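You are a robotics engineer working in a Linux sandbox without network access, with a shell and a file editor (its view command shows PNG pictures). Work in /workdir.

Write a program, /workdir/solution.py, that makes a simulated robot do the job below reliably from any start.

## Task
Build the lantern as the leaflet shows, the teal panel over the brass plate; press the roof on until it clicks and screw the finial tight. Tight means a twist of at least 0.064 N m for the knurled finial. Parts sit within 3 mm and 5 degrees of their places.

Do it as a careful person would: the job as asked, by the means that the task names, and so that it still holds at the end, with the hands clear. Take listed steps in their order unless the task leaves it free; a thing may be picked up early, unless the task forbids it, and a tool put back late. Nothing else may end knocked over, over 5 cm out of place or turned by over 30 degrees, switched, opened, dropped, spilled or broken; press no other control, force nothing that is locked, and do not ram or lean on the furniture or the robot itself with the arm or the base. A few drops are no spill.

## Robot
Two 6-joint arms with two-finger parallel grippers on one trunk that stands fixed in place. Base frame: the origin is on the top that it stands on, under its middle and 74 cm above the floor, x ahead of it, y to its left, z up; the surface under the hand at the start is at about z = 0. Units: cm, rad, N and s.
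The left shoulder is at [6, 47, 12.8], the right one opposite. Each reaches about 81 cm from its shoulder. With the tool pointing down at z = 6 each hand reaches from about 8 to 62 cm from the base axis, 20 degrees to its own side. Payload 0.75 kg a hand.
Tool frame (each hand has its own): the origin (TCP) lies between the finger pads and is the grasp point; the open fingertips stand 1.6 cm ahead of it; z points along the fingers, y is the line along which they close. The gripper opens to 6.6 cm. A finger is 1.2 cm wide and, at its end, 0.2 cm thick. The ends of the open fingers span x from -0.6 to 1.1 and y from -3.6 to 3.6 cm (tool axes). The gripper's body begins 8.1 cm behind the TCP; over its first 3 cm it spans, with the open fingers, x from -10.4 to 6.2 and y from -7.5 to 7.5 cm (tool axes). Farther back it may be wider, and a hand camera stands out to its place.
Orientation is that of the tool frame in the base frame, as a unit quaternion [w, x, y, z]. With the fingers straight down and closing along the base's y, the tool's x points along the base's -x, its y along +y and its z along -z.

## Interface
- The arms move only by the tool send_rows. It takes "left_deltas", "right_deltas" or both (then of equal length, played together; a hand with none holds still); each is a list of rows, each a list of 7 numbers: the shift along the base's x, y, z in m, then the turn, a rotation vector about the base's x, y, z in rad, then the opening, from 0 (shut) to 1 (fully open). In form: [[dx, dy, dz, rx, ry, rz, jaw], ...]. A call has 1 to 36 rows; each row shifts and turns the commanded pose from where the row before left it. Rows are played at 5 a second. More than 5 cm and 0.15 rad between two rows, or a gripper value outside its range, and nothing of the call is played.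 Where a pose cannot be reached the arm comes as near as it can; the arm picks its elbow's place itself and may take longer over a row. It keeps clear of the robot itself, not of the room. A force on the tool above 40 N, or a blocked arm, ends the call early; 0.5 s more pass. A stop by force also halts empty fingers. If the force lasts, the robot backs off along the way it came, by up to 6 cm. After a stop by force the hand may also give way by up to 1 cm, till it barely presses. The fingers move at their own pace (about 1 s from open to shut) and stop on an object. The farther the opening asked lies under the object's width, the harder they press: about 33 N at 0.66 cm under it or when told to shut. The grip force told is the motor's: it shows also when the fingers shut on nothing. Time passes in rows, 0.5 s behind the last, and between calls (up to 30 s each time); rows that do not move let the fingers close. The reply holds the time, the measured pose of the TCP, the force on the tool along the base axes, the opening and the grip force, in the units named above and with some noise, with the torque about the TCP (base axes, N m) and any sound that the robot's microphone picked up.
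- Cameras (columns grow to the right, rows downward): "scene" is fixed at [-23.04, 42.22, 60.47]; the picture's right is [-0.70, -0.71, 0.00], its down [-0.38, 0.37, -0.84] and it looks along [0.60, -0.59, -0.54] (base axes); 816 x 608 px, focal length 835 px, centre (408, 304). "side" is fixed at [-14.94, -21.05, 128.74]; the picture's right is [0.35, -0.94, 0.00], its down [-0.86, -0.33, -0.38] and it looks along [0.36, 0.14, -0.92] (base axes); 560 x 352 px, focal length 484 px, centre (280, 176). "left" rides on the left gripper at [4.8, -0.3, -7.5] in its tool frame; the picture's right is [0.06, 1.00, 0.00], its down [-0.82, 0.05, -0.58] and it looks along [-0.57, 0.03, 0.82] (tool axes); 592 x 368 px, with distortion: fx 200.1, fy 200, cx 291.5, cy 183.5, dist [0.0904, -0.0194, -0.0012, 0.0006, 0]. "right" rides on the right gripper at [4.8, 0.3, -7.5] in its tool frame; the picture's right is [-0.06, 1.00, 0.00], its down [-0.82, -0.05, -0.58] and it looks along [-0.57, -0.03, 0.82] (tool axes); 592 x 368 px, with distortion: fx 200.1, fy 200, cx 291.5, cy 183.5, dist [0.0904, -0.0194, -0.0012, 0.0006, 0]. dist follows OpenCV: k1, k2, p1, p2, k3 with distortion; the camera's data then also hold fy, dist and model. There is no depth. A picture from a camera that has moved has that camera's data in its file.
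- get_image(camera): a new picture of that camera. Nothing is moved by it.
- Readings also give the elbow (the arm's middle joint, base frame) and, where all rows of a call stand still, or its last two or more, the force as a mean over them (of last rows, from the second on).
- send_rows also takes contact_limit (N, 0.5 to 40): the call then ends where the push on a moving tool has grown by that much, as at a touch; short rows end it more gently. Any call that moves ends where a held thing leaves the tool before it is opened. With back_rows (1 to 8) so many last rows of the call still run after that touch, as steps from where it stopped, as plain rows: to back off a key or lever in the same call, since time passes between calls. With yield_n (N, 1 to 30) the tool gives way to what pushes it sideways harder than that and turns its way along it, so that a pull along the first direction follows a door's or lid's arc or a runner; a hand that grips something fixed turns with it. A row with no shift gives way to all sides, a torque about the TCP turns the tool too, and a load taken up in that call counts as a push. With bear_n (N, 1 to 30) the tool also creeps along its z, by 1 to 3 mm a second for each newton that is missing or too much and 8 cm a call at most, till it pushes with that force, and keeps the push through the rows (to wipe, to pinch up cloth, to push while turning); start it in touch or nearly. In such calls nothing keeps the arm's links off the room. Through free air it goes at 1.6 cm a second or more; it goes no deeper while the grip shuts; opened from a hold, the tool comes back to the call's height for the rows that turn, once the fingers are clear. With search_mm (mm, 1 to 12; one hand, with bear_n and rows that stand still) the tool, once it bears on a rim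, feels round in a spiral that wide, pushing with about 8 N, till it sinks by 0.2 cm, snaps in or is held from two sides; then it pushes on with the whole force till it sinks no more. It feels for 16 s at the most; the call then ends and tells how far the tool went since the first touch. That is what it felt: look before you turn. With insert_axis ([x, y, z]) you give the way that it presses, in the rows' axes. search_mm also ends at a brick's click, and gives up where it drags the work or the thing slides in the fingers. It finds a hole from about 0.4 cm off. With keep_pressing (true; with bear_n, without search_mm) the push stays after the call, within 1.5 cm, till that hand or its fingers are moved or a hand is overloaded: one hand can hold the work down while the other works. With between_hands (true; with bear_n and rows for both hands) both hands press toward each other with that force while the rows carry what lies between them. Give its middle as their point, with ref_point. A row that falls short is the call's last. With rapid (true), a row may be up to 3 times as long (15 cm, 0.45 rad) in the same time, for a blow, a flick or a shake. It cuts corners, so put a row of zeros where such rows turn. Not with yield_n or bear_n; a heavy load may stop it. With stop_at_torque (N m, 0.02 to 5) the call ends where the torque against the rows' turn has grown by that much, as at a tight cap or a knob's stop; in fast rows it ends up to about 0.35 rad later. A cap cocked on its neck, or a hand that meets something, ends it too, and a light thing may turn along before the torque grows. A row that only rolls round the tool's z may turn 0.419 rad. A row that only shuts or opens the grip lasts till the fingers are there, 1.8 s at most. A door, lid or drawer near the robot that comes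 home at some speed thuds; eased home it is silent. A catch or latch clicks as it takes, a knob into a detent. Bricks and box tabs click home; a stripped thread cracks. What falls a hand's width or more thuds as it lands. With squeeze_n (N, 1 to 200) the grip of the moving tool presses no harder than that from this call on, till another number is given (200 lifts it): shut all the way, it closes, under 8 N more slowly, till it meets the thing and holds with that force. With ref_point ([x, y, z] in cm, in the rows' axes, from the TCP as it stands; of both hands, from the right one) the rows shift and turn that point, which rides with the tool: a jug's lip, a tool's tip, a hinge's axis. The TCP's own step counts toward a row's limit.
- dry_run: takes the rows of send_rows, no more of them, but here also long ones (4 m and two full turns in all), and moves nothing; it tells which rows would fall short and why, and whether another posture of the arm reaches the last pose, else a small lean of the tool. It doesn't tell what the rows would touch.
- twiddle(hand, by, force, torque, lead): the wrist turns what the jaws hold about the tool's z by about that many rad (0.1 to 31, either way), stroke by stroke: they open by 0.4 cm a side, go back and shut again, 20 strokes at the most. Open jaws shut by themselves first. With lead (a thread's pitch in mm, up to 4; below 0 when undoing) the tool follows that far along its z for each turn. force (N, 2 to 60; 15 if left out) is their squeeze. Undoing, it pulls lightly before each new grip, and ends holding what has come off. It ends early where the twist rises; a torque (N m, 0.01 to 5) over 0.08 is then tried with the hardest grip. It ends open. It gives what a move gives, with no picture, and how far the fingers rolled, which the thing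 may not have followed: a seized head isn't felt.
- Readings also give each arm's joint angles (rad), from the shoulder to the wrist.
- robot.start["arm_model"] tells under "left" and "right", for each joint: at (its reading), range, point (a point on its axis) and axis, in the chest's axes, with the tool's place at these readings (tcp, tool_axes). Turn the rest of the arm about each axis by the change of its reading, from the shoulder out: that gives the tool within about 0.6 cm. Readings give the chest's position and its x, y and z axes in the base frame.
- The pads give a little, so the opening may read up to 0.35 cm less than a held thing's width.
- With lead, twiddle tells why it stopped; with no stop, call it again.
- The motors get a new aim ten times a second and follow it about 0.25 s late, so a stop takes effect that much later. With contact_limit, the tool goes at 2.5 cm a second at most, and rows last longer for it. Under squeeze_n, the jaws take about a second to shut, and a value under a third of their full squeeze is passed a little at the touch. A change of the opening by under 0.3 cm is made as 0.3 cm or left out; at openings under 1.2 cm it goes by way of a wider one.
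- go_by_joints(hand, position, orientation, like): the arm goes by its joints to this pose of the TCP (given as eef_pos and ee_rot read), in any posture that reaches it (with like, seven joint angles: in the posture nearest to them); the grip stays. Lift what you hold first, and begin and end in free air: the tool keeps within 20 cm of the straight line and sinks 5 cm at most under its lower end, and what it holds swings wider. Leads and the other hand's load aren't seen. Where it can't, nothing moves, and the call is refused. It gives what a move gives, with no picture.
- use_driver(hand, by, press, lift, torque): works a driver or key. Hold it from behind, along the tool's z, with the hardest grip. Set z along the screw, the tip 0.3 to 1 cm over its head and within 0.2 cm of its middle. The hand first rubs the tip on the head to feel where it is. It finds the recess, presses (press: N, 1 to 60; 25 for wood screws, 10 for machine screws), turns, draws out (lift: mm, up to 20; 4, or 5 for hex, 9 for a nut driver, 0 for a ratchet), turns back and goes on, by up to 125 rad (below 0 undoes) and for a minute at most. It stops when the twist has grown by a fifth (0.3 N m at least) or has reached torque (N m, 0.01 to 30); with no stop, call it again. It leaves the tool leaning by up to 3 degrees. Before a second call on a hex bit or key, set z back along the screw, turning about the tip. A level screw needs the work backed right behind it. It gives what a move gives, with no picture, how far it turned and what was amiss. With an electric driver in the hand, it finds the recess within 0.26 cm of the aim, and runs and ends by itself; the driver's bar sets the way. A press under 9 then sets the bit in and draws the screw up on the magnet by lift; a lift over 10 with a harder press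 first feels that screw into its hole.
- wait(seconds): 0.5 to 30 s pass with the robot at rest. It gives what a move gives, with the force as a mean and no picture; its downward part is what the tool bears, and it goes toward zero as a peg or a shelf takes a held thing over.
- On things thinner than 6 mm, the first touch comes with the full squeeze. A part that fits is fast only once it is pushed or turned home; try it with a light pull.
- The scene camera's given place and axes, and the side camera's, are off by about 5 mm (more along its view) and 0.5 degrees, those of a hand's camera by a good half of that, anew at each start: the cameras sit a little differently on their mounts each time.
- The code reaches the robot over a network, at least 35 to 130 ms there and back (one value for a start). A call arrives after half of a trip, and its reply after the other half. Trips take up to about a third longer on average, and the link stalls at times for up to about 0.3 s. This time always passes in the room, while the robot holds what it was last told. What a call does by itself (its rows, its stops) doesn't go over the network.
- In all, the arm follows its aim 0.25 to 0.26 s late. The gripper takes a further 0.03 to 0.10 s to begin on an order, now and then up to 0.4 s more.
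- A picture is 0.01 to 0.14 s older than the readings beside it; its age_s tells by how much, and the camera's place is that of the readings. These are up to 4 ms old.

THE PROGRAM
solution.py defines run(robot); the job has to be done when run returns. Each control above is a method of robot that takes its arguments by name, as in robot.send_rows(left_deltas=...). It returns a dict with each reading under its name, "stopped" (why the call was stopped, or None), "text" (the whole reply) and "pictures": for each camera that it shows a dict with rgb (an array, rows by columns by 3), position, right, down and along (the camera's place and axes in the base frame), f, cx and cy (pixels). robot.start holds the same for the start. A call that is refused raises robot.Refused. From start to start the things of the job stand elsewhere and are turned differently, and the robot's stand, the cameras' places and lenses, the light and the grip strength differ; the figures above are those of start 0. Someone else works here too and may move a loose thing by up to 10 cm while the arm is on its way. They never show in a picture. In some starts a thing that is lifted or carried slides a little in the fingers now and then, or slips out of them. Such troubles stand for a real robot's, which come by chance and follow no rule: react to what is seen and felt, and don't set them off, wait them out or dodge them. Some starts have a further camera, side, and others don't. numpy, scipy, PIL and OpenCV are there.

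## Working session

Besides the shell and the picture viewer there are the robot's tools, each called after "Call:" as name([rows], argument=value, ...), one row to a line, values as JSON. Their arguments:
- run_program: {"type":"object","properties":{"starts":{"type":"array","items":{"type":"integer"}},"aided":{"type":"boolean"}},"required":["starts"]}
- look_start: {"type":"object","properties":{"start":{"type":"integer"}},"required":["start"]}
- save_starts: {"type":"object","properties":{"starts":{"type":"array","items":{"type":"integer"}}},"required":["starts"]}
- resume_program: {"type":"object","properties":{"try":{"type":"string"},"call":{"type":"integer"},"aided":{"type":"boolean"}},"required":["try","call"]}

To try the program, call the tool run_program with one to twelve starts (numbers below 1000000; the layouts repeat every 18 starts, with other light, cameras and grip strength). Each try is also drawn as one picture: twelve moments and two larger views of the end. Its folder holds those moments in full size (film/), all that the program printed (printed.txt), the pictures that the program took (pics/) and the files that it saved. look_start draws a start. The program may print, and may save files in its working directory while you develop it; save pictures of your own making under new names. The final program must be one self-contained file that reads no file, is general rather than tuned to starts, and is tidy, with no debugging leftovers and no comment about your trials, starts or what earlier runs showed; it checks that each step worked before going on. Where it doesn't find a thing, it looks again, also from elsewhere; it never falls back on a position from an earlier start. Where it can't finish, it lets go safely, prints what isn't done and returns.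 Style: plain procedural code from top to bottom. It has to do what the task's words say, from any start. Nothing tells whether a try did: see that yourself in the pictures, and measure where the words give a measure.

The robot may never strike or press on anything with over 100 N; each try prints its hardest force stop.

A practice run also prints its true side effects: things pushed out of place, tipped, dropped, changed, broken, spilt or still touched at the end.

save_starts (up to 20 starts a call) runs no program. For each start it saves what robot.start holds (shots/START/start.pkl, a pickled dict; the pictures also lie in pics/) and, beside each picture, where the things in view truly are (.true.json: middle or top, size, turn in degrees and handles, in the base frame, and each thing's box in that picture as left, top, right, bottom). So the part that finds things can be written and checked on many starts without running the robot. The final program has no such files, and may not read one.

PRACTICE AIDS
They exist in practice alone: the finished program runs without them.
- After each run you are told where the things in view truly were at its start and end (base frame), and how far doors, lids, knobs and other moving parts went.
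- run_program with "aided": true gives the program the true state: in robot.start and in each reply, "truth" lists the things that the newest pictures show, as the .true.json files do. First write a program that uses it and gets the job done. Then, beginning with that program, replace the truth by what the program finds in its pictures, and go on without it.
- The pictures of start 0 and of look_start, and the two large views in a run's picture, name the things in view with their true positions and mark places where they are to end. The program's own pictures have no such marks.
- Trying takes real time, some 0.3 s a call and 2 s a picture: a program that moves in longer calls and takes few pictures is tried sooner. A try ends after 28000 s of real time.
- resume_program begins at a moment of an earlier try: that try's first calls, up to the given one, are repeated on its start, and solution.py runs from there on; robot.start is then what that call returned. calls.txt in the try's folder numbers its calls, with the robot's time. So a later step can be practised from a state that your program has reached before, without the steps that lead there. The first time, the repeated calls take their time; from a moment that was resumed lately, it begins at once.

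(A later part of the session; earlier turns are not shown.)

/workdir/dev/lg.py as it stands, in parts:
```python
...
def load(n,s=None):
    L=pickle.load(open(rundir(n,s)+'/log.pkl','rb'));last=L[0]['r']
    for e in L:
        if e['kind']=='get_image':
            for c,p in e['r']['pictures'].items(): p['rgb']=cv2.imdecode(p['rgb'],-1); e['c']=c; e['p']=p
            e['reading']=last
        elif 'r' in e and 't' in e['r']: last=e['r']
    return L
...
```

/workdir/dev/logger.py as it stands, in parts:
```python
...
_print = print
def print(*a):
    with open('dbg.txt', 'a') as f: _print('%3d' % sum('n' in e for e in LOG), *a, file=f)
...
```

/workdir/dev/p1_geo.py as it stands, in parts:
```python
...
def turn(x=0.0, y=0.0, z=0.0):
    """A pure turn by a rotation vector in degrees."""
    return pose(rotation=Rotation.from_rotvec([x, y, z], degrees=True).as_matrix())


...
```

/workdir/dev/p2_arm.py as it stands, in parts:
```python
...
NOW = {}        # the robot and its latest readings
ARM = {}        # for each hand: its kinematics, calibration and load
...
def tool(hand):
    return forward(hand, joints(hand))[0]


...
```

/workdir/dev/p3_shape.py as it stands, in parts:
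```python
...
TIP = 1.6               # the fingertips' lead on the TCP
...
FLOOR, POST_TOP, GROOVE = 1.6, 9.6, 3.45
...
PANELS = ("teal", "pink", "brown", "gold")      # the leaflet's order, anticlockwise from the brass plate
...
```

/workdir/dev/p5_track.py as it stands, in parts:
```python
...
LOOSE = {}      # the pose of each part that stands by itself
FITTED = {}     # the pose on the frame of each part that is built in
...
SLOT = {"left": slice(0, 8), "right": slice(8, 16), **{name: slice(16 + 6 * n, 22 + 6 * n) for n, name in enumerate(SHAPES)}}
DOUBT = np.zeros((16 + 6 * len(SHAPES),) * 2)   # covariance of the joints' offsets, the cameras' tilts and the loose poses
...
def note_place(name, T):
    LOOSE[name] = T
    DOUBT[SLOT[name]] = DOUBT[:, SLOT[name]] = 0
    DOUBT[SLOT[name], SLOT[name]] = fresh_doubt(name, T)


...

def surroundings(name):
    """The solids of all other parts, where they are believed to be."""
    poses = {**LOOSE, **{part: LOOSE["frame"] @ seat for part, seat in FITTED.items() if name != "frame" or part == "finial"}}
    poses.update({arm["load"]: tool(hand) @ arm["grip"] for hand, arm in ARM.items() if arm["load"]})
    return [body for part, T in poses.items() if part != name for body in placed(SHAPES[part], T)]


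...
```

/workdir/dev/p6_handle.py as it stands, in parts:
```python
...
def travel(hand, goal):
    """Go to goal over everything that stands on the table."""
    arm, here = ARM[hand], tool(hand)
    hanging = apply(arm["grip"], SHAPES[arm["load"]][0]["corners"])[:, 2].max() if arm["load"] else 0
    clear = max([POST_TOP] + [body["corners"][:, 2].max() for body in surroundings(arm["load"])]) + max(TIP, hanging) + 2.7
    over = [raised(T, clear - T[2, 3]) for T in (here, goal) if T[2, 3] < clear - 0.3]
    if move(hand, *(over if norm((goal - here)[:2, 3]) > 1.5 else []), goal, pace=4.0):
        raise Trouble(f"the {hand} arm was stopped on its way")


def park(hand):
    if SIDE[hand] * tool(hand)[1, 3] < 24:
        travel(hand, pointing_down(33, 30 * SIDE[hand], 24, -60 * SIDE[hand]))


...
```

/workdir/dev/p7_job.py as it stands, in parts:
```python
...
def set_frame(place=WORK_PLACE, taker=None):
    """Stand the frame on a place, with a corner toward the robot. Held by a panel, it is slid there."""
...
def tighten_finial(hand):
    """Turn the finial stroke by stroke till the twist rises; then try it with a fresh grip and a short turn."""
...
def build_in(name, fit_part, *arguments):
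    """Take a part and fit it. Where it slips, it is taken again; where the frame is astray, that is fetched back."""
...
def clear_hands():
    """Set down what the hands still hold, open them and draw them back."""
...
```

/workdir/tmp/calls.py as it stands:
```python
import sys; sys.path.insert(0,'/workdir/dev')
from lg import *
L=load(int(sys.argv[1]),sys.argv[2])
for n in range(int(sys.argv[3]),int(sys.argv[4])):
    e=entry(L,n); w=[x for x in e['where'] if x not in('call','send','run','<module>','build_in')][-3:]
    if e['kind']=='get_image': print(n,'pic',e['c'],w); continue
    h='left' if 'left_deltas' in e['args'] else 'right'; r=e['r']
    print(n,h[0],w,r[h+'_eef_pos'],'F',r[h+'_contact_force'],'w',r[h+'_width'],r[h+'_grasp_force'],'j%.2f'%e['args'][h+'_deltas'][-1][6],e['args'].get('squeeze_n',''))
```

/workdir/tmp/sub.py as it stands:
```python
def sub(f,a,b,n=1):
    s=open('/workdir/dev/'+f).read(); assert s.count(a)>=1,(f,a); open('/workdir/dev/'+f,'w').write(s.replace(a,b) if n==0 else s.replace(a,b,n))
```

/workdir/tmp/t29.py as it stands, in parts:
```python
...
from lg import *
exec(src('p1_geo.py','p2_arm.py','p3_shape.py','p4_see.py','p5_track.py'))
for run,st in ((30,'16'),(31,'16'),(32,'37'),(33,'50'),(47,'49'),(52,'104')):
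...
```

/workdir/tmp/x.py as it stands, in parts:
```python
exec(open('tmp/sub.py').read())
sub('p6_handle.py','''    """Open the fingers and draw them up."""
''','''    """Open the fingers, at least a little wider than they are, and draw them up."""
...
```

```bash
cd /workdir && cat dev/p7_job.py dev/logger.py tmp/e6.py dev/resume.py
```

```text
# ---------------------------------------------------------------- the leaflet's steps

LIGHT_GRIP = 2.0        # N: a panel can swivel in it, and so follows its grooves without pushing the frame about
STROKE = 5.0            # rad that the wrist turns the finial between two grips
THREAD = 0.65           # how high the finial stands over the roof's collar when it is just set on


def look_at_frame(hand, away):
    """Look at the frame from the hand's own side. Gives the picture and the frame's pose in it, or None."""
    park(other(hand))
    x, y = LOOSE["frame"][:2, 3]
    ARM[hand]["opening"] = FULL_OPENING
    travel(hand, pointing_down(x, y + SIDE[hand] * away, 13, -90 * SIDE[hand]))
    picture = take_picture(hand)
    return picture, see(hand, picture, "frame")


def set_frame(place=WORK_PLACE, taker=None):
    """Stand the frame on a place, with a corner toward the robot. Held by a panel, it is slid there."""
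    lift = 0.3 if handles("frame")[0] in PANELS else 2.8
    for _ in range(4):
        hand = take("frame", hand_for("frame") if "frame" in LOOSE else "right", taker)
        start, opening = tool(hand) @ ARM[hand]["grip"], OPENING[handles("frame")[0]]
        goal = upright(*place, 0, yaw_of(start) + wrap(45 - yaw_of(start), 90))
        down = goal @ inv(ARM[hand]["grip"])
        try:
            move(hand, raised(tool(hand), lift), pace=1.0)
            move(hand, raised(down, lift), pace=min(2.0, 3 * lift))
            settle(hand, down, within=0.15, tries=2, pace=0.8)
        except Slipped as slip:
            print(slip)
        held = tool(hand) @ ARM[hand]["grip"]
        let_go(hand, opening)
        note_place("frame", upright(*held[:2, 3], 0, yaw_of(held)))
        if look_at_frame(hand, 11)[1] is None:
            find("frame", hand)
        print('frame at', LOOSE["frame"][:3, 3].round(2), yaw_of(LOOSE["frame"]).round(1))
        if frame_is_at(place):
            return hand
    raise Trouble("the frame can't be set in its place")


def frame_is_at(place):
    return norm(LOOSE["frame"][:2, 3] - place) < 1.3 and abs(wrap(yaw_of(LOOSE["frame"]) - 45, 90)) < 15


def fetch_frame(hand):
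    """Find the frame with this free hand, and set it back if it has been moved to where the hand reaches it."""
    find("frame", hand)
    print('frame found at', LOOSE["frame"][:3, 3].round(2), yaw_of(LOOSE["frame"]).round(1))
    if not frame_is_at(WORK_PLACE) and choose_grasp(hand, "frame") is not None:
        set_frame()


def plate_scores(picture, frame):
    """For each side of the base that faces the camera: how much yellower and brighter its middle is than its ends."""
    scores = {}
    for side in range(4):
        T = frame @ turn(z=90 * side) @ shift(0, -4.5, 0.75)
        middle, ends = (apply(T, [(x, 0, z) for x in xs for z in (-0.1, 0.1)]) for xs in ((-1, -0.5, 0, 0.5, 1), (-3, -2.4, 2.4, 3)))
        pixels = project(picture, np.vstack([middle, ends]))
        if apply(inv(T), picture["pose"][:3, 3])[1] < -3 and sample(picture["clear"], pixels).min() > 0.99:
            yellow = -sample(picture["tones"], pixels)[:, 1]
            scores[side] = np.median(yellow[:len(middle)]) - np.median(yellow[len(middle):])
    return scores


def find_plate(hand):
    """Look at the frame's base from the sides. Gives the turn from the frame's -y side to the one with the brass plate."""
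    for hand, away in [(h, away) for away in (11, 15, 7) for h in (hand, other(hand))]:
        picture, seen = look_at_frame(hand, away)
        scores = {} if seen is None else plate_scores(picture, seen)
        if scores and max(scores.values()) > 0.1:
            return turn(z=90 * max(scores, key=scores.get))
    raise Trouble("the brass plate isn't to be seen")


def see_frame(hand, picture):
    """The frame's pose as the hand sees it; where this picture doesn't show it, it is looked for."""
    frame = see(hand, picture, "frame")
    if frame is None:
        print('frame lost')
        if ARM[hand]["load"]:
            raise Astray("the frame isn't where it was")
        here = inv(LOOSE["frame"]) @ tool(hand)
        if not look_around(hand, "frame"):
            raise Trouble("the frame isn't to be found")
        travel(hand, LOOSE["frame"] @ here)
    return LOOSE["frame"] if frame is None else frame


def hover(hand, place, within, looks=6):
    """Bring the held part to a place over the frame by sight. Gives the frame's pose as the hand sees it."""
    for turns in range(looks):
        picture = take_picture(hand)
        held = see_load(hand, picture)
        frame = see_frame(hand, picture)
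        error = gap(frame @ place, tool(hand) @ ARM[hand]["grip"])
        if turns == looks - 1 and norm(error[:3]) > 1:
            raise Astray(f"the {ARM[hand]['load']} doesn't come to its place")
        if turns == looks - 1 or (norm(error[:2] / within) < 1 and abs(error[2]) < 0.25 and norm(error[3:]) < 0.025):
            print('  hover', turns, held, error[:3].round(2), 'grip', ARM[hand]["grip"][:3, 3].round(2), tr(ARM[hand]["load"]))
            return frame
        carry(hand, frame @ place, pace=1.5)


def lower(hand, *places, pace=0.4, point=(0, 0, 0)):
    """Move the held part through places where it may meet something. Gives how far a point of it ends off the last one."""
    carry(hand, *places, pace=pace, free=False)
    if ARM[hand]["load"] not in PANELS or places[-1][2, 3] > POST_TOP - 0.5:    # deeper down, the posts hide a panel's ends
        see_load(hand, take_picture(hand))
    off = apply(tool(hand) @ ARM[hand]["grip"] - places[-1], point) @ places[-1][:3, :3]
    print('  lower', off.round(2), tr(ARM[hand]["load"]))
    return off


def choose_seat(hand, seats, headroom, yaw=0.0):
    frame, grip = LOOSE["frame"], ARM[hand]["grip"]
    goals = reached(hand, [frame @ seat @ inv(grip) for seat in seats], headroom)
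    if not goals:
        raise Astray("the frame is out of reach")
    return inv(frame) @ nearest_in_yaw(goals, yaw) @ grip


def leave(hand, seat, opening, rise):
    """Let go of the held part and tell whether it is then seen on its seat; where it isn't, it is gripped again."""
    arm, name = ARM[hand], ARM[hand]["load"]
    FITTED[name] = seat
    let_go(hand, opening, rise)
    for _ in range(2):
        picture = take_picture(hand)
        frame = see_frame(hand, picture)
        off = see_seat(hand, picture, name, frame)
        print('  left', name, None if off is None else off.round(2), np.round(NOW["share"], 2), tr(name))
        if off is not None and abs(off).max() < 0.28:
            return True
        move(hand, raised(frame @ seat @ inv(arm["gripped"]), rise + 1.5))
    del FITTED[name]
    settle(hand, frame @ seat @ inv(arm["gripped"]), within=0.15, tries=2, pace=1.0)
    set_opening(hand, 0)
    arm.update(load=name, grip=arm["gripped"])
    return False


def fit_candle(hand):
    own = yaw_of(tool(hand) @ ARM[hand]["grip"]) - yaw_of(tool(hand))
    seat = choose_seat(hand, [upright(0, 0, FLOOR, yaw + own) for yaw in (0, 90, 180, 270)], 10, 20)
    travel(hand, LOOSE["frame"] @ raised(seat, 9.5) @ inv(ARM[hand]["grip"]))
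    frame = hover(hand, raised(seat, 9.2), 0.3)
    for _ in range(8):
        carry(hand, frame @ raised(seat, 0.9), pace=1.5)
        frame = hover(hand, raised(seat, 0.9), 0.12)
        if lower(hand, frame @ seat)[2] < 0.35 and leave(hand, seat, 5.0, 8):
            return
    raise Trouble("the candle doesn't go into its ring")


def runs_free(hand, place):
    """Whether the panel, loosely held at this place, is in both grooves: then it follows a firm push."""
    for depth in (2, 3.5):
        set_opening(hand, 0)
        lag = lower(hand, raised(place, -depth), pace=0.6)[2]
        if lag > 1.4:
            break
        set_opening(hand, 0, LIGHT_GRIP)
        if lag < 0.7:
            return True
    set_opening(hand, 0)
    return False


def fit_panel(hand, side):
    """Slide the held panel down the grooves; it leans at first, so that one corner enters after the other."""
    arm = ARM[hand]
    seat = choose_seat(hand, [side @ upright(0, -GROOVE, FLOOR, yaw) for yaw in (0, 180)], 9)
    near = np.sign(arm["grip"][0, 0])       # which end of the panel is under the camera
    corner = np.array([near * PANEL_WIDTH / 2, 0, 0])

    def leaning(lean, inward, depth):
        return seat @ shift(-near * inward, 0, POST_TOP - FLOOR - depth) @ pose(corner) @ turn(y=near * lean) @ pose(-corner)

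    for _ in range(12):
        travel(hand, LOOSE["frame"] @ leaning(8, 0.12, -1.0) @ inv(arm["grip"]))
        frame = hover(hand, leaning(8, 0.12, -0.5), (0.17, 0.08))
        if abs(slip_of(hand)[4]) > 0.17 or slip_of(hand)[2] > 1.0:
            square_panel(hand)
            continue
        off = lower(hand, frame @ leaning(8, 0.12, 0.2), frame @ leaning(8, 0.03, 0.55), point=corner)
        if off[2] > 0.38 or near * off[0] < -0.24:
            # leave the groove by its open side: drawn straight up, a corner can lock in it and lift the frame
            carry(hand, frame @ leaning(8, 0.8, 0.3), frame @ leaning(8, 0.7, -0.7), pace=0.5)
            continue
        set_opening(hand, 0, LIGHT_GRIP)
        way_in = [frame @ leaning(*stage) for stage in ((7, -0.25, 0.65), (0, -0.35, 0.9), (-2, -0.25, 2))]
        carry(hand, *way_in, pace=0.4, free=False)
        if runs_free(hand, way_in[-1]):
            for deeper in (0.15, 0.6, 0.6):
                carry(hand, frame @ leaning(-1, -0.12, POST_TOP - FLOOR + deeper), pace=0.8, free=False)
                if leave(hand, seat, 1.8, 4.5):
                    return
        else:       # with its far corner on the post, the panel has swung its top toward the camera
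            arm["grip"] = PINCH @ turn(y=-24) @ inv(PINCH) @ arm["gripped"]
        bottom = apply(tool(hand) @ arm["grip"], SHAPES[arm["load"]][0]["corners"])[:, 2].min()
        move(hand, raised(tool(hand), POST_TOP + 1.5 - bottom), pace=0.8)
        see_load(hand, take_picture(hand))
        square_panel(hand)
    raise Trouble(f"the {arm['load']} panel doesn't go into its grooves")


def fit_roof(hand):
    """Set the held roof on the posts and press it until it clicks. It hides the frame, so that is sighted from beside it."""
    seat = choose_seat(hand, [upright(0, 0, POST_TOP - 0.6, yaw) for yaw in (0, 90, 180, 270)], 3, 20)
    for _ in range(4):
        aside = shift(*(LOOSE["frame"] @ seat @ inv(ARM[hand]["grip"]))[:3, 1] * 11)
        aside[:3, 3] *= np.sign(aside[1, 3]) * SIDE[hand]
        place = inv(LOOSE["frame"]) @ aside @ LOOSE["frame"] @ raised(seat, 2.2)
        travel(hand, LOOSE["frame"] @ place @ inv(ARM[hand]["grip"]))
        frame = hover(hand, place, 0.5)
        carry(hand, frame @ raised(seat, 2.2), pace=2.0)
        settle(hand, frame @ raised(seat, 1.2) @ inv(ARM[hand]["grip"]))
        NOW["heard"] = ""
        if lower(hand, frame @ seat)[2] < 0.5:
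            for force in (20, 26, 30, 33):
                send(hand, [np.zeros(6)] * 10, bear_n=force)
                if NOW["heard"]:
                    break
            print('  pressed', force, NOW["heard"])
            ease_off(hand, force)
        if "snap" in NOW["heard"] or "click" in NOW["heard"]:
            FITTED["roof"] = seat
            return let_go(hand, 4.0)
        move(hand, raised(tool(hand), 2), pace=0.8)
    raise Trouble("the roof doesn't click home")


def wind_back(hand, q):
    """The roll that takes the wrist from the joint angles q to the beginning of a stroke."""
    return np.sign(ARM[hand]["axes"][5][2]) * q[5] - STROKE / 2


def over_stud(hand, frame, height):
    """The tool's pose on the lantern's axis, with the wrist wound back for a stroke."""
    goal = pointing_down(*frame[:2, 3], frame[2, 3] + height)
    if posture(hand, goal) is None:
        raise Astray("the lantern is out of reach")
    return goal @ turn(z=np.degrees(wind_back(hand, posture(hand, goal))))


def fit_finial(hand):
    """Set the held finial on the stud, give it a first stroke and grip it anew."""
    bottom = FITTED["roof"][2, 3] + COLLAR_TOP + THREAD
    held = over_stud(hand, LOOSE["frame"], bottom + 2) @ ARM[hand]["grip"]
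    seat = upright(0, 0, bottom, yaw_of(inv(LOOSE["frame"]) @ held))
    travel(hand, LOOSE["frame"] @ raised(seat, 1.5) @ inv(ARM[hand]["grip"]))
    for _ in range(8):
        frame = hover(hand, raised(seat, 0.85), 0.08)
        if lower(hand, frame @ raised(seat, -0.1), pace=0.25)[2] < 0.27:
            FITTED["finial"] = seat
            ARM[hand]["load"] = None
            roll(hand, STROKE, bear_n=4)
            ease_off(hand, 4)
            return regrip_finial(hand)
        move(hand, raised(tool(hand), 0.8), pace=0.8)
    raise Trouble("the finial doesn't go onto its stud")


def regrip_finial(hand):
    """Open, wind the wrist back and grip the finial anew by sight."""
    set_opening(hand, 3.8)
    roll(hand, wind_back(hand, joints(hand)), 0.4)
    for turns in range(5):
        picture = take_picture(hand)
        frame = follow(hand, picture, "frame", turned=8)
        frame = see_frame(hand, picture) if frame is None else frame
        off = see_seat(hand, picture, "finial", frame)
        if off is not None:
            FITTED["finial"] = raised(FITTED["finial"], off[2])
        goal = over_stud(hand, frame, FITTED["finial"][2, 3] + 0.75 + TIP) @ shift(x=-0.05)
        error = world_gap(tool(hand), goal)
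        if turns == 4 or (norm(error[:2]) < 0.15 and abs(error[2]) < 0.25):
            break
        move(hand, goal)
    print('  regrip', turns, 'z %.2f' % FITTED["finial"][2, 3], np.round(NOW["share"], 2), tr('finial'))
    set_opening(hand, 0)
    if NOW["reading"][hand + "_width"] < 0.3:
        del FITTED["finial"]
        ARM[hand]["load"] = "finial"
        raise Slipped("the finial has fallen off its stud")


def tighten_finial(hand):
    """Turn the finial stroke by stroke till the twist rises; then try it with a fresh grip and a short turn."""
    stopped = None
    for _ in range(20):
        left, trying = FITTED["finial"][2, 3] - FITTED["roof"][2, 3] - COLLAR_TOP, stopped
        before = joints(hand)[5]
        if trying:
            stopped = roll(hand, 0.5, 0.04, bear_n=9, stop_at_torque=0.12)
        else:
            stopped = roll(hand, STROKE, bear_n=6, stop_at_torque=0.1)
        r = NOW["reading"]
        print('  stroke %.2f' % (joints(hand)[5] - before), 'M', r[hand + "_moment"][2], 'w', r[hand + "_width"], 'z %.2f' % tool(hand)[2, 3], 'left %.2f' % left)
        if not stopped:
            ease_off(hand, 9 if trying else 6)
        elif trying and left < 0.25:
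            return let_go(hand, 4.4)
        regrip_finial(hand)
    raise Trouble("the finial doesn't come tight")


def pick_up(name):
    """Take a part and lift it; one that lies on its side is turned upright first. Gives the hand that holds it."""
    for _ in range(4):
        hand = take(name, "left" if name in PANELS else "right")
        place = LOOSE.pop(name)
        move(hand, raised(tool(hand), 2.5), pace=0.8)
        if not lies(place):
            return hand
        if name in PANELS and ARM[hand]["grip"][0, 2] < 0:      # its top points away from the hand's camera
            return hand_over(hand)
        turn_upright(hand)
    raise Trouble(f"the {name} can't be turned upright")


def recover(hand, name):
    """Find a part that has slid out of its grip, and make room to take it. If it's caught by its top, set it down first."""
    arm, width = ARM[hand], NOW["reading"][hand + "_width"]
    FALLEN.add(name)
    if width > 0.35:
        top = max(body["corners"][:, 2].max() for body in SHAPES[name])
        arm.update(width=width, grip=inv(pointing_down(-PAD, 0, top - 1.2 + TIP)))
        stand_aside(hand)
    note_place(name, tool(hand) @ arm["grip"])
    let_go(hand, OPENING[name], 2)
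    find(name, hand)
    hand = hand_for(name)
    grasp = choose_grasp(hand, name)
    print('  fallen', LOOSE[name][:3, 3].round(2), tilt_of(LOOSE[name]), yaw_of(LOOSE[name]), None if grasp is None else crowding(name, LOOSE[name] @ grasp, surroundings(name)))
    if grasp is not None and crowding(name, LOOSE[name] @ grasp, placed(SHAPES["frame"] + solids_of("frame"), LOOSE["frame"])):
        set_frame(SIDE_PLACE * (1, -SIDE[hand]), other(hand))
        find(name, hand)


def build_in(name, fit_part, *arguments):
    """Take a part and fit it. Where it slips, it is taken again; where the frame is astray, that is fetched back."""
    for _ in range(8):
        hand = holder_of(name)
        try:
            if hand and holding(hand):
                fetch_frame(other(hand))
            else:
                if hand:
                    recover(hand, name)
                hand = pick_up(name)
            park(other(hand))
            fit_part(hand, *arguments)
            return hand
        except (Astray, Slipped) as trouble:
            print(trouble)
    raise Trouble(f"the {name} can't be brought to the frame")


def clear_hands():
    """Set down what the hands still hold, open them and draw them back."""
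    for hand, arm in ARM.items():
        try:
            if arm["load"]:
                stand_aside(hand)
        except (Trouble, NOW["robot"].Refused) as trouble:
            print(f"The {arm['load']} isn't set down: {trouble}.")
        try:
            if arm["opening"] == 0:
                let_go(hand, OPENING[arm["load"] or "finial"])
            park(hand)
        except (Trouble, NOW["robot"].Refused) as trouble:
            print(f"The {hand} hand isn't drawn back: {trouble}.")


def run(robot):
    set_up_arms(robot)
    start_tracking()
    try:
        for hand in ARM:
            see(hand, hand_picture(hand, robot.start["pictures"][hand]), "frame")
        front = find_plate(set_frame())
        build_in("candle", fit_candle)
        for n, name in enumerate(PANELS):
            build_in(name, fit_panel, front @ turn(z=90 * n))
        build_in("roof", fit_roof)
        tighten_finial(build_in("finial", fit_finial))
        _print("The lantern is built.")
    except (Trouble, robot.Refused) as trouble:
        missing = [f"fitting the {name}" for name in ("candle", *PANELS, "roof", "finial") if name not in FITTED]
        _print(f"Stopped: {trouble}. Not done: {', '.join(missing + ['tightening the finial'])}.")
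    clear_hands()


# ---- practice logger (not part of the final program)
import pickle as _pk, time as _tm, traceback as _tb, copy as _cp
LOG = []
def note(**k):
    LOG.append(dict(kind='note', **k))
def _state():
    return _cp.deepcopy(dict(ARM=ARM, LOOSE=LOOSE, FITTED=FITTED, FALLEN=FALLEN, DOUBT=DOUBT))
class _Logged:
    def __init__(s, r):
        s._r = r; s.start = r.start; s.Refused = r.Refused; s.n = 0
        LOG.append(dict(kind='start', r=r.start))
    def __getattr__(s, name):
        def call(**k):
            st = _state()
            r = getattr(s._r, name)(**k); s.n += 1
            rr = dict(r)
            if name == 'get_image':
                rr['pictures'] = {c: {**p, 'rgb': cv2.imencode('.png', p['rgb'])[1]} for c, p in r['pictures'].items()}
            LOG.append(dict(kind=name, args=k, r=rr, n=s.n, state=st, where=[f.name for f in _tb.extract_stack()[:-1]][-6:]))
            if r.get('stopped'): print('   [call %d %s stopped: %s]' % (s.n, name, r['stopped']))
            for l in r['text'].split('\n'):
                if name != "get_image" and not l.startswith(("left", "right", "t:", "chest", "hardest", "stop")): print('   [call %d: %s]' % (s.n, l))
            return r
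        return call
_print = print
def print(*a):
    with open('dbg.txt', 'a') as f: _print('%3d' % sum('n' in e for e in LOG), *a, file=f)
_run = run
def run(robot):
    t0 = _tm.time()
    np.set_printoptions(precision=2, suppress=True, linewidth=200)
    try:
        _run(_Logged(robot))
    except Exception as e:
        _tb.print_exc(file=open('dbg.txt', 'a')); _print(repr(e))
    finally:
        _print('real %.0f s, cpu %.0f s' % (_tm.time() - t0, _tm.process_time()))
        _pk.dump(LOG, open('log.pkl', 'wb'))
_KEY = dict(frame='lantern frame', candle='battery candle', roof='lantern roof', finial='knurled finial', **{n: n + ' lantern panel' for n in PANELS})
def tr(name):
    """true pose of a part relative to the frame, in the axes of the believed frame's nearest symmetric variant"""
    e = next((e for e in LOG[::-1] if e.get('kind') == 'get_image'), None)
    T = {n: t for t in (e['r'].get('truth', []) if e else []) for n, k in _KEY.items() if t['name'] == k}
    if name not in T or 'frame' not in T: return ''
    f, t = T['frame'], T[name]
    p = apply(inv(upright(*f['centre'][:2], 0, f['yaw'])), t['centre'])
    return 'T(%.2f %.2f) z%s y%d t%d F%s %d t%d' % (p[0], p[1], t['foot_top_z'][0], wrap(t['yaw'] - f['yaw'], 90), t['tilt'], f['centre'][:2], f['yaw'], f['tilt'])
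def exp(robot):
    NOW['heard']=''
    h='left'; name=ARM[h]['load']; T=tool(h)
    move(h, raised(T,UP), shift(DX,DY,UP)@T@turn(x=LEAN))
    ARM[h]['load']=None; set_opening(h,3.5); move(h,raised(tool(h),3)); set_opening(h,0); ARM[h]['load']=name
    try: hand=build_in(name,fit_panel,turn(z=0))
    except Trouble as e: _print(e)
    clear_hands()
UP,DX,DY,LEAN=6.5,-1.5,-1,3
# usage: resume.py run start call experiment.py : builds solution.py that goes on after that call; experiment defines exp(robot)
import sys,base64,os; sys.path.insert(0,'/workdir/dev')
from lg import *
L=load(int(sys.argv[1]),sys.argv[2]); n=int(sys.argv[3])
st=entry(L,n+1)['state']
last=[e['r'] for e in L if e.get('n',0)<=n and 'r' in e and 't' in e['r']][-1]
last={k:v for k,v in last.items() if k not in('pictures','truth')}
blob=base64.b64encode(pickle.dumps((st,last))).decode()
open('/workdir/tmp/res_part.py','w').write(open(sys.argv[4]).read()+'''
def run(robot):
    import pickle,base64
    st,last=pickle.loads(base64.b64decode(%r))
    for k in ('ARM','LOOSE','FITTED'): globals()[k].update(st[k])
    FALLEN.update(st.get('FALLEN',()))
    for a in ARM.values(): a.setdefault('width',WIDTH.get(a['load']))
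    DOUBT[:]=st['DOUBT']; NOW.update(st.get('NOW',{})); NOW.update(robot=robot,reading=robot.start if 't' in robot.start else last)
    exp(robot)
'''%blob)
os.system('sh /workdir/dev/build.sh tmp/res_part.py')
```

```bash
cd /workdir && python dev/resume.py 52 111 60 tmp/e6.py && tail -3 solution.py | cut -c1-150
```

```text
    f, t = T['frame'], T[name]
    p = apply(inv(upright(*f['centre'][:2], 0, f['yaw'])), t['centre'])
    return 'T(%.2f %.2f) z%s y%d t%d F%s %d t%d' % (p[0], p[1], t['foot_top_z'][0], wrap(t['yaw'] - f['yaw'], 90), t['tilt'], f['centre'][:2], f['yaw'
```

Call:
resume_program(try="052_start111", call=60)

```text
start 111: the program ran to its end; ended at 208 s after 61 calls; force stops 0; side effects: none; picture: runs/059_start111/film.png
truly, at the start (base frame, cm): lantern frame middle [32.4, 1.4, 4.8], turned 88.0 degrees; teal lantern panel middle [37.1, 24.1, 4.5], turned -92.0 degrees; pink lantern panel middle [26.8, 24.5, 4.5], turned -92.0 degrees; brown lantern panel middle [41.8, 23.9, 4.5], turned -92.0 degrees; gold lantern panel middle [31.8, 24.3, 4.5], turned -92.0 degrees; battery candle middle [30.0, -17.1, 3.9], turned -91.0 degrees; lantern roof middle [39.9, -24.3, 3.2], turned -91.0 degrees; knurled finial middle [29.3, -26.1, 2.1], turned -91.0 degrees; panel tray middle [34.5, 24.2, 0.9], turned -92.0 degrees; lantern tray middle [35.4, -23.2, 0.6], turned -91.0 degrees; fretwork lantern leaflet middle [61.1, 14.3, 13.3], turned -91.0 degrees
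truly, at the end (base frame, cm): lantern frame middle [16.6, 0.1, 4.8], turned 46.0 degrees; teal lantern panel middle [14.2, -2.3, 5.6], turned 135.0 degrees; pink lantern panel middle [26.8, 24.5, 4.5], turned -92.0 degrees; brown lantern panel middle [42.0, 23.9, 4.5], turned -92.0 degrees; gold lantern panel middle [31.8, 24.3, 4.5], turned -92.0 degrees; battery candle middle [16.6, 0.1, 5.0], turned -39.0 degrees; lantern roof middle [39.9, -24.3, 3.2], turned -91.0 degrees; knurled finial middle [29.3, -26.1, 2.1], turned -91.0 degrees; panel tray middle [34.5, 24.2, 0.9], turned -92.0 degrees; lantern tray middle [35.4, -23.2, 0.6], turned -91.0 degrees; fretwork lantern leaflet middle [61.1, 14.3, 13.3], turned -91.0 degrees; pink t-shirt middle [31.5, 60.7, 2.2], its own corners (two of the hem, then the upper outer ends) [[33.8, 55.6, 0.3], [30.9, 61.1, 0.2], [37.7, 63.9, 0.1], [20.0, 56.3, 0.2]], the middle of its top edge [28.0, 65.2, 0.2], 22% lying open
real 78 s, cpu 7 s
```

```bash
cd /workdir && cat runs/059_start111/dbg.txt; cat runs/059_start111/printed.txt; python tmp/calls.py 52 111 52 66
```

```text
 10   fallen [33.33 23.21  1.27] 89.6819202882625 -1.8005572138574666 0
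 18 teal off [-0.08  0.02  0.37] width 5.81
 37 teal off [ 0.01  0.09 -0.16] width 0.19
 48   hover 2 True [-0.11 -0.05 -0.03] grip [ 0.22 -0.01  6.44] 
 50   lower [ 0.17 -0.    0.02] 
 54   lower [0.13 0.   0.16] 
 60   left teal [-0.   -0.02 -0.02] [1.   0.33] 
real 78 s, cpu 7 s
52 pic left ['grip_part', 'line_up', 'take_picture']
53 l ['grip_part', 'line_up', 'move'] [37.03, 23.59, 11.0] F [0.5, -0.8, -1.4] w 2.4 0.2 j0.36 
54 pic left ['grip_part', 'line_up', 'take_picture']
55 l ['grip_part', 'line_up', 'move'] [37.11, 23.4, 11.3] F [1.7, -0.9, -1.5] w 2.4 0.1 j0.36 
56 pic left ['grip_part', 'line_up', 'take_picture']
57 l ['grip_part', 'settle', 'move'] [37.23, 23.49, 7.21] F [2.2, -1.9, -0.1] w 2.4 0.0 j0.36 
58 l ['grip_part', 'settle', 'move'] [36.98, 23.59, 6.98] F [-1.7, 0.9, -2.7] w 2.4 0.0 j0.36 
59 l ['take', 'grip_part', 'set_opening'] [37.0, 23.58, 7.0] F [-0.6, 1.2, 0.1] w 0.19 33.0 j0.00 200
60 l ['pick_up', 'move'] [37.1, 23.56, 9.48] F [2.0, -3.1, 0.3] w 0.19 33.2 j0.00 
61 l ['fit_panel', 'travel', 'move'] [18.33, -2.91, 17.88] F [0.2, 4.4, 0.3] w 0.19 33.2 j0.00 
62 pic left ['fit_panel', 'hover', 'take_picture']
63 l ['hover', 'carry', 'move'] [18.25, -3.07, 16.39] F [-1.0, -0.9, 0.3] w 0.19 32.7 j0.00 
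64 pic left ['fit_panel', 'hover', 'take_picture']
65 l ['hover', 'carry', 'move'] [18.42, -3.01, 16.63] F [1.4, -4.7, 1.2] w 0.19 32.5 j0.00 
```

View /workdir/runs/059_start111/film.png

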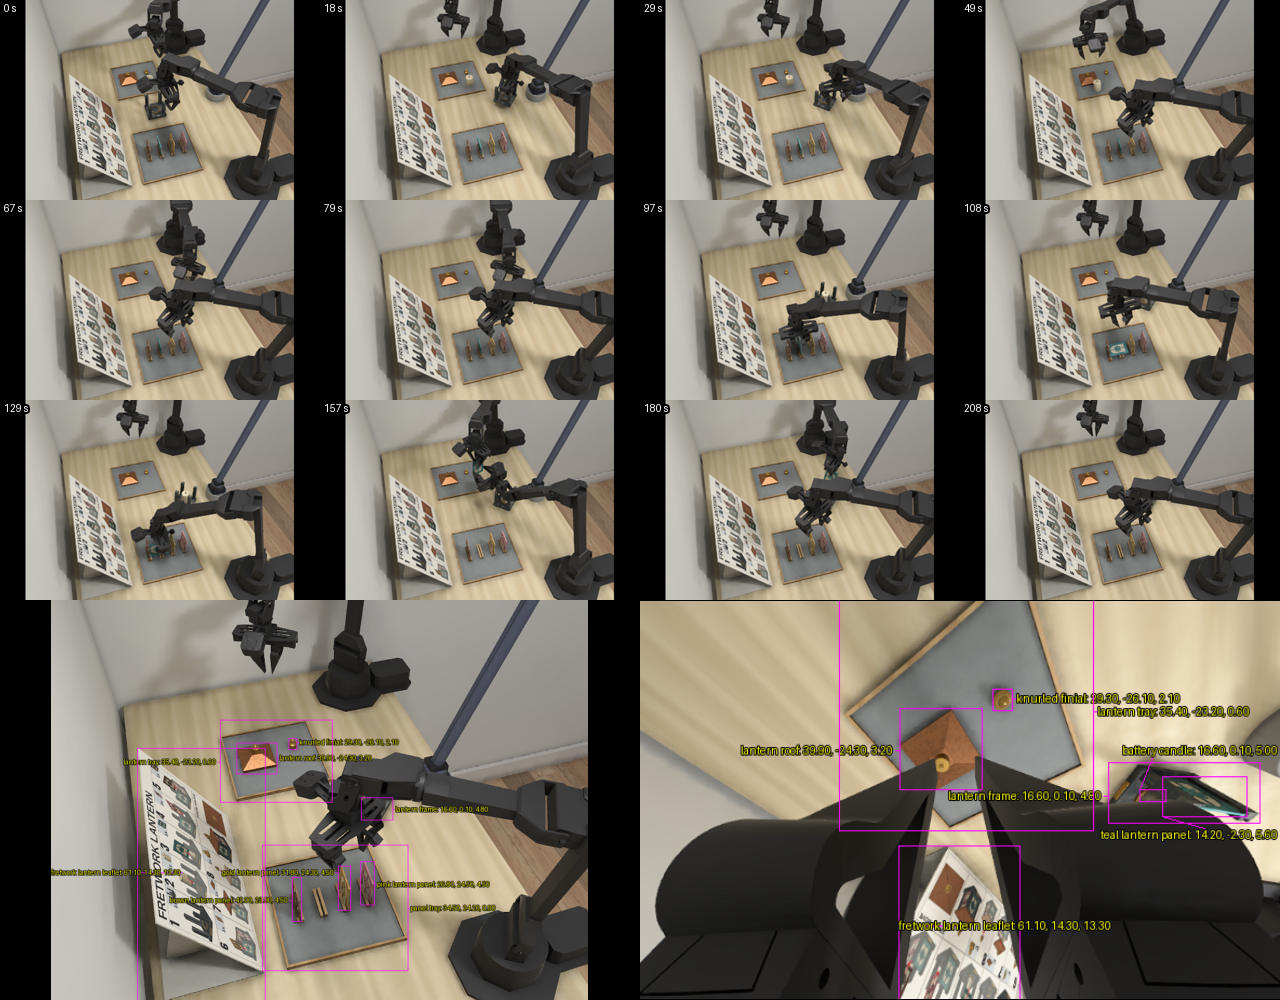

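```bash
cd /workdir && sed -i 's/^UP,DX,DY,LEAN=.*/UP,DX,DY,LEAN=0.5,1.6,0,-2/' tmp/e6.py && python dev/resume.py 52 111 60 tmp/e6.py
```

```text
(no output)
```

Call:
resume_program(try="052_start111", call=60)

```text
start 111: the program ran to its end; ended at 118 s after 12 calls; force stops 0; side effects: none; picture: runs/060_start111/film.png
truly, at the start (base frame, cm): lantern frame middle [32.4, 1.4, 4.8], turned 88.0 degrees; teal lantern panel middle [37.1, 24.1, 4.5], turned -92.0 degrees; pink lantern panel middle [26.8, 24.5, 4.5], turned -92.0 degrees; brown lantern panel middle [41.8, 23.9, 4.5], turned -92.0 degrees; gold lantern panel middle [31.8, 24.3, 4.5], turned -92.0 degrees; battery candle middle [30.0, -17.1, 3.9], turned -91.0 degrees; lantern roof middle [39.9, -24.3, 3.2], turned -91.0 degrees; knurled finial middle [29.3, -26.1, 2.1], turned -91.0 degrees; panel tray middle [34.5, 24.2, 0.9], turned -92.0 degrees; lantern tray middle [35.4, -23.2, 0.6], turned -91.0 degrees; fretwork lantern leaflet middle [61.1, 14.3, 13.3], turned -91.0 degrees
truly, at the end (base frame, cm): lantern frame middle [16.7, 0.2, 4.8], turned 45.0 degrees; teal lantern panel middle [40.5, 24.0, 4.2], turned -92.0 degrees; pink lantern panel middle [26.8, 24.5, 4.5], turned -92.0 degrees; brown lantern panel middle [42.2, 23.9, 4.5], turned -92.0 degrees; gold lantern panel middle [31.8, 24.3, 4.5], turned -92.0 degrees; battery candle middle [16.6, 0.2, 5.0], turned -40.0 degrees; lantern roof middle [39.9, -24.3, 3.2], turned -91.0 degrees; knurled finial middle [29.3, -26.1, 2.1], turned -91.0 degrees; panel tray middle [34.5, 24.2, 0.9], turned -92.0 degrees; fretwork lantern leaflet middle [61.1, 14.3, 13.3], turned -91.0 degrees;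 lantern tray middle [35.4, -23.2, 0.6], turned -91.0 degrees; pink t-shirt middle [31.5, 60.7, 2.2], its own corners (two of the hem, then the upper outer ends) [[33.8, 55.6, 0.3], [30.9, 61.1, 0.2], [37.7, 63.9, 0.1], [20.0, 56.3, 0.2]], the middle of its top edge [28.0, 65.2, 0.2], 22% lying open
there is no room to grip the teal
real 14 s, cpu 5 s
```

```bash
cd /workdir && cat runs/060_start111/dbg.txt; python tmp/calls.py 60 111 1 12; cat tmp/pics.py
```

```text
 12   fallen [40.5  26.07  0.94] 104.30355187819605 -91.69736714540839 406
1 l ['exp', 'move'] [38.7, 23.6, 10.2] F [-2.7, 0.7, 0.6] w 0.19 32.9 j0.00 
2 l ['exp', 'set_opening'] [38.74, 23.57, 10.2] F [1.9, -1.2, 1.7] w 3.48 0.1 j0.53 200
3 l ['exp', 'move'] [38.75, 23.61, 13.0] F [3.2, -1.9, -1.3] w 3.48 0.1 j0.53 
4 l ['exp', 'set_opening'] [38.76, 23.6, 13.02] F [0.1, 0.4, -2.1] w 0.0 26.2 j0.00 200
5 l ['recover', 'let_go', 'set_opening'] [38.75, 23.6, 13.02] F [4.9, -3.2, 1.5] w 2.4 0.1 j0.36 200
6 l ['recover', 'let_go', 'move'] [38.79, 23.68, 15.02] F [2.5, -1.9, -1.2] w 2.4 0.0 j0.36 
7 l ['look_around', 'travel', 'move'] [42.4, 23.8, 23.98] F [-2.5, 1.6, -1.2] w 6.56 0.0 j1.00 
8 pic left ['<genexpr>', 'look_around', 'take_picture']
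9 l ['look_around', 'travel', 'move'] [33.58, 23.64, 23.65] F [-0.1, 0.7, -2.8] w 6.56 0.0 j1.00 
10 pic left ['<genexpr>', 'look_around', 'take_picture']
11 l ['spot_from_above', 'travel', 'move'] [41.62, 26.7, 19.08] F [1.2, -1.0, 0.4] w 6.56 0.0 j1.00 
import sys; sys.path.insert(0,'/workdir/dev')
from lg import *
L=load(int(sys.argv[1]),sys.argv[2]); sc=float(sys.argv[3]); ims=[]
for n in map(int,sys.argv[4:]):
    e=entry(L,n); im=cv2.resize(e['p']['rgb'],None,fx=sc,fy=sc,interpolation=cv2.INTER_AREA if sc<1 else cv2.INTER_CUBIC)
    cv2.putText(im,str(n),(5,20),0,0.7,(255,255,0),2); ims.append(im)
grid(ims,2 if sc>=0.9 else 3,'/workdir/tmp/a.png')
```

```bash
cd /workdir && python tmp/pics.py 60 111 0.9 8 10 12 && ls runs/060_start111/film
```

```text
00_98s.png
01_98s.png
02_105s.png
03_105s.png
04_105s.png
05_111s.png
06_111s.png
07_118s.png
08_118s.png
09_118s.png
10_118s.png
11_118s.png
```

View /workdir/tmp/a.png

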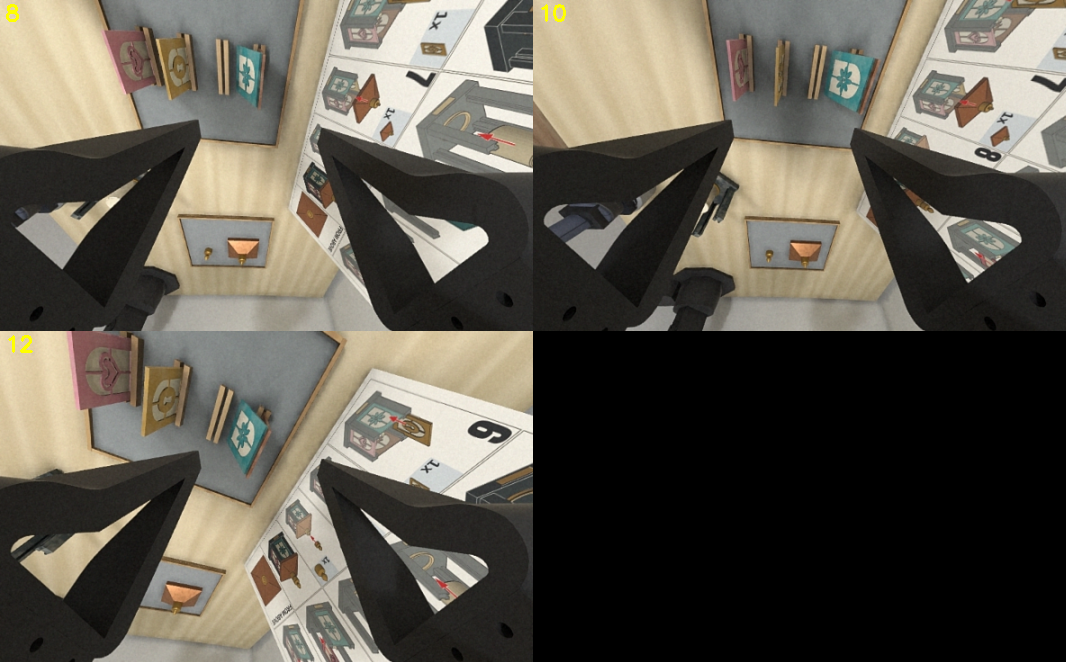

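```bash
cd /workdir; grep -n "left \|pressed\|off" runs/052_start111/dbg.txt | head -30; python - <<'E'
import sys; sys.path.insert(0,'dev')
from lg import *
L=load(52,'111')
for e in L:
    if e.get('n') and 'where' in e and e['kind']!='get_image' and ('let_go' in e['where']) : print(e['n'], e['where'][-5:-1], list(e['state']['FITTED']))
E
```

```text
1:  7 frame off [ 0.04  0.02 -0.03] width 1.35
3: 33 candle off [-0.02  0.05 -0.15] width 3.65
7: 47   left candle [0.01 0.02 0.08] [0.85 1.  ] 
8: 59 teal off [-0.17  0.14 -0.19] width 0.19
12: 83   left teal [ 0.   -0.    0.01] [1.   0.37] 
13: 93 pink off [-0.02  0.01  0.06] width 0.19
17:109   left pink [ 0.   -0.01 -0.03] [1.   0.34] 
18:116 brown off [ 0.09  0.15 -0.08] width 0.19
22:134   left brown [ 0.    0.02 -0.  ] [1.   0.37] 
23:146 gold off [0.01 0.02 0.08] width 0.19
27:167   left gold [ 0.   -0.05  0.02] [1.   0.35] 
28:176 roof off [ 0.02  0.05 -0.04] width 2.08
32:185   pressed 26 snap
33:196 finial off [ 0.01 -0.01 -0.08] width 2.11
39:224   stroke 4.99 M 0.06 w 2.05 z 16.07 left 0.53
41:234   stroke 5.00 M 0.02 w 2.05 z 15.80 left 0.39
43:244   stroke 4.99 M 0.01 w 2.08 z 15.55 left 0.38
45:252   stroke 5.00 M 0.03 w 2.05 z 15.57 left 0.23
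47:260   stroke 5.00 M 0.06 w 2.05 z 15.58 left 0.15
49:270   stroke 5.00 M 0.03 w 2.08 z 15.29 left 0.09
52:280   stroke 3.25 M -0.16 w 2.05 z 15.27 left 0.01
55:287   stroke 0.09 M -0.03 w 2.05 z 15.56 left -0.05
12 ['run', 'set_frame', 'let_go', 'set_opening'] []
13 ['run', 'set_frame', 'let_go', 'move'] []
45 ['fit_candle', 'leave', 'let_go', 'set_opening'] ['candle']
46 ['fit_candle', 'leave', 'let_go', 'move'] ['candle']
81 ['fit_panel', 'leave', 'let_go', 'set_opening'] ['candle', 'teal']
82 ['fit_panel', 'leave', 'let_go', 'move'] ['candle', 'teal']
107 ['fit_panel', 'leave', 'let_go', 'set_opening'] ['candle', 'teal', 'pink']
108 ['fit_panel', 'leave', 'let_go', 'move'] ['candle', 'teal', 'pink']
132 ['fit_panel', 'leave', 'let_go', 'set_opening'] ['candle', 'teal', 'pink', 'brown']
133 ['fit_panel', 'leave', 'let_go', 'move'] ['candle', 'teal', 'pink', 'brown']
164 ['fit_panel', 'leave', 'let_go', 'move'] ['candle', 'teal', 'pink', 'brown', 'gold']
165 ['fit_panel', 'leave', 'let_go', 'set_opening'] ['candle', 'teal', 'pink', 'brown', 'gold']
166 ['fit_panel', 'leave', 'let_go', 'move'] ['candle', 'teal', 'pink', 'brown', 'gold']
187 ['build_in', 'fit_roof', 'let_go', 'set_opening'] ['candle', 'teal', 'pink', 'brown', 'gold', 'roof']
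188 ['build_in', 'fit_roof', 'let_go', 'move'] ['candle', 'teal', 'pink', 'brown', 'gold', 'roof']
288 ['run', 'tighten_finial', 'let_go', 'set_opening'] ['candle', 'teal', 'pink', 'brown', 'gold', 'roof', 'finial']
289 ['run', 'tighten_finial', 'let_go', 'move'] ['candle', 'teal', 'pink', 'brown', 'gold', 'roof', 'finial']
```

```bash
cd /workdir && cat > tmp/e7.py <<'E'
def exp(robot):
    NOW['heard']=''
    p=FITTED['teal'][:2,3]; front=turn(z=90*round(np.degrees(np.arctan2(p[0],-p[1]))/90))
    def displace(place):
        old=LOOSE['frame'].copy(); D=DOUBT[SLOT['frame'],SLOT['frame']].copy()
        h=set_frame(np.array(place)); park(h)
        note_place('frame',old); DOUBT[SLOT['frame'],SLOT['frame']]=D
    try:
        displace((24.,-2.))
        for n,name in enumerate(PANELS):
            if name not in FITTED: build_in(name,fit_panel,front@turn(z=90*n))
        displace((23.,-3.))
        build_in('roof',fit_roof)
        displace((25.,-1.))
        tighten_finial(build_in('finial',fit_finial))
    except Trouble as e: _print(e)
    clear_hands()
E
python dev/resume.py 52 111 109 tmp/e7.py
```

```text
(no output)
```

Call:
resume_program(try="052_start111", call=109)

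```text
start 111: the program ran to its end; ended at 434 s after 143 calls; force stops 0; side effects: none; picture: runs/061_start111/film.png
truly, at the start (base frame, cm): lantern frame middle [32.4, 1.4, 4.8], turned 88.0 degrees; teal lantern panel middle [37.1, 24.1, 4.5], turned -92.0 degrees; pink lantern panel middle [26.8, 24.5, 4.5], turned -92.0 degrees; brown lantern panel middle [41.8, 23.9, 4.5], turned -92.0 degrees; gold lantern panel middle [31.8, 24.3, 4.5], turned -92.0 degrees; battery candle middle [30.0, -17.1, 3.9], turned -91.0 degrees; lantern roof middle [39.9, -24.3, 3.2], turned -91.0 degrees; knurled finial middle [29.3, -26.1, 2.1], turned -91.0 degrees; panel tray middle [34.5, 24.2, 0.9], turned -92.0 degrees; lantern tray middle [35.4, -23.2, 0.6], turned -91.0 degrees; fretwork lantern leaflet middle [61.1, 14.3, 13.3], turned -91.0 degrees
truly, at the end (base frame, cm): lantern frame middle [23.4, -2.9, 4.8], turned 46.0 degrees; teal lantern panel middle [25.8, -5.2, 5.6], turned 46.0 degrees; pink lantern panel middle [25.7, -0.3, 5.6], turned -44.0 degrees; brown lantern panel middle [20.9, -0.4, 5.6], turned 46.0 degrees; gold lantern panel middle [21.0, -5.3, 5.6], turned -44.0 degrees; battery candle middle [23.3, -2.8, 5.0], turned -39.0 degrees; lantern roof middle [13.4, -21.2, 2.6], turned 0.0 degrees; knurled finial middle [29.3, -26.1, 2.1], turned -91.0 degrees; panel tray middle [34.5, 24.2, 0.9], turned -92.0 degrees; lantern tray middle [35.4, -23.2, 0.6], turned -91.0 degrees; fretwork lantern leaflet middle [61.1, 14.3, 13.3], turned -91.0 degrees; pink t-shirt middle [31.5, 60.7, 2.2], its own corners (two of the hem, then the upper outer ends) [[33.8, 55.6, 0.3], [30.9, 61.1, 0.2], [37.7, 63.9, 0.1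], [20.0, 56.3, 0.2]], the middle of its top edge [28.0, 65.2, 0.2], 22% lying open
the roof can't be brought to the frame
real 208 s, cpu 29 s
```

```bash
cd /workdir && cat runs/061_start111/dbg.txt
```

```text
  7 frame off [-0.15 -0.   -0.18] width 0.19
 15 frame at [23.95 -2.07 -0.01] -45.6
 22 brown off [-0.04  0.03  0.2 ] width 0.19
 25 frame lost
 25 the frame isn't where it was
 28 frame found at [24.12 -1.94  0.  ] -45.1
 34 frame off [-0.05 -0.06  0.01] width 0.19
 41 frame at [16.46 -0.1  -0.01] -44.6
 48   hover 2 True [ 0.14 -0.01  0.25] grip [0.26 0.02 6.88] 
 50   lower [-0.04 -0.07  0.05] 
 54   lower [-0.06  0.03  0.18] 
 60   left brown [0.   0.01 0.  ] [1.   0.37] 
 70 gold off [-0.07 -0.06  0.17] width 0.19
 77   hover 2 True [ 0.14 -0.01 -0.19] grip [0.37 0.03 6.89] 
 79   lower [-0.03 -0.01  0.18] 
 83   lower [ 0.02 -0.01  0.13] 
 88   left gold [0.   0.   0.01] [1.   0.37] 
 96 frame off [ 0.03  0.03 -0.11] width 0.19
103 frame at [22.85 -2.94 -0.02] -44.3
118 roof off [-0.    0.07  0.11] width 2.08
121 frame lost
121 the frame isn't where it was
124 frame found at [22.95 -2.83 -0.  ] -44.7
124 the left arm doesn't reach [20.7 -0.2 28.8]
126 frame found at [22.9  -2.87 -0.  ] -44.6
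126 the left arm doesn't reach [20.7 -0.2 28.8]
128 frame found at [22.88 -2.83 -0.  ] -44.6
128 the left arm doesn't reach [20.7 -0.2 28.8]
130 frame found at [22.86 -2.82 -0.  ] -44.6
130 the left arm doesn't reach [20.6 -0.1 28.8]
132 frame found at [22.91 -2.86 -0.  ] -44.6
132 the left arm doesn't reach [20.7 -0.2 28.8]
134 frame found at [22.92 -2.87 -0.  ] -44.6
134 the left arm doesn't reach [20.7 -0.2 28.8]
136 frame found at [22.94 -2.87  0.  ] -44.5
136 the left arm doesn't reach [20.7 -0.2 28.8]
```

```bash
cd /workdir && python - <<'E'
exec(open('tmp/sub.py').read())
sub('p5_track.py','''def surroundings(name):
    """The solids of all other parts, where they are believed to be."""
    poses = {**LOOSE, **{part: LOOSE["frame"] @ seat for part, seat in FITTED.items() if name != "frame" or part == "finial"}}
    poses.update({arm["load"]: tool(hand) @ arm["grip"] for hand, arm in ARM.items() if arm["load"]})
''','''def surroundings(name, held_too=True):
    """The solids of all other parts, where they are believed to be."""
    poses = {**LOOSE, **{part: LOOSE["frame"] @ seat for part, seat in FITTED.items() if name != "frame" or part == "finial"}}
    poses.update({arm["load"]: tool(hand) @ arm["grip"] for hand, arm in ARM.items() if arm["load"] and held_too})
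''')
sub('p6_handle.py','''    clear = max([POST_TOP] + [body["corners"][:, 2].max() for body in surroundings(arm["load"])]) + max(TIP, hanging) + 2.7
''','''    tops = [body["corners"][:, 2].max() for body in surroundings(arm["load"], held_too=False)]
    clear = max([POST_TOP] + tops) + max(TIP, hanging) + 2.7
''')
E
cat > tmp/e7.py <<'E'
def exp(robot):
    NOW['heard']=''
    def displace(place):
        old=LOOSE['frame'].copy(); D=DOUBT[SLOT['frame'],SLOT['frame']].copy()
        h=set_frame(np.array(place)); park(h)
        note_place('frame',old); DOUBT[SLOT['frame'],SLOT['frame']]=D
    try:
        build_in('roof',fit_roof)
        displace((25.,-1.))
        tighten_finial(build_in('finial',fit_finial))
    except Trouble as e: _print(e)
    clear_hands()
E
python dev/resume.py 61 111 121 tmp/e7.py
```

```text
(no output)
```

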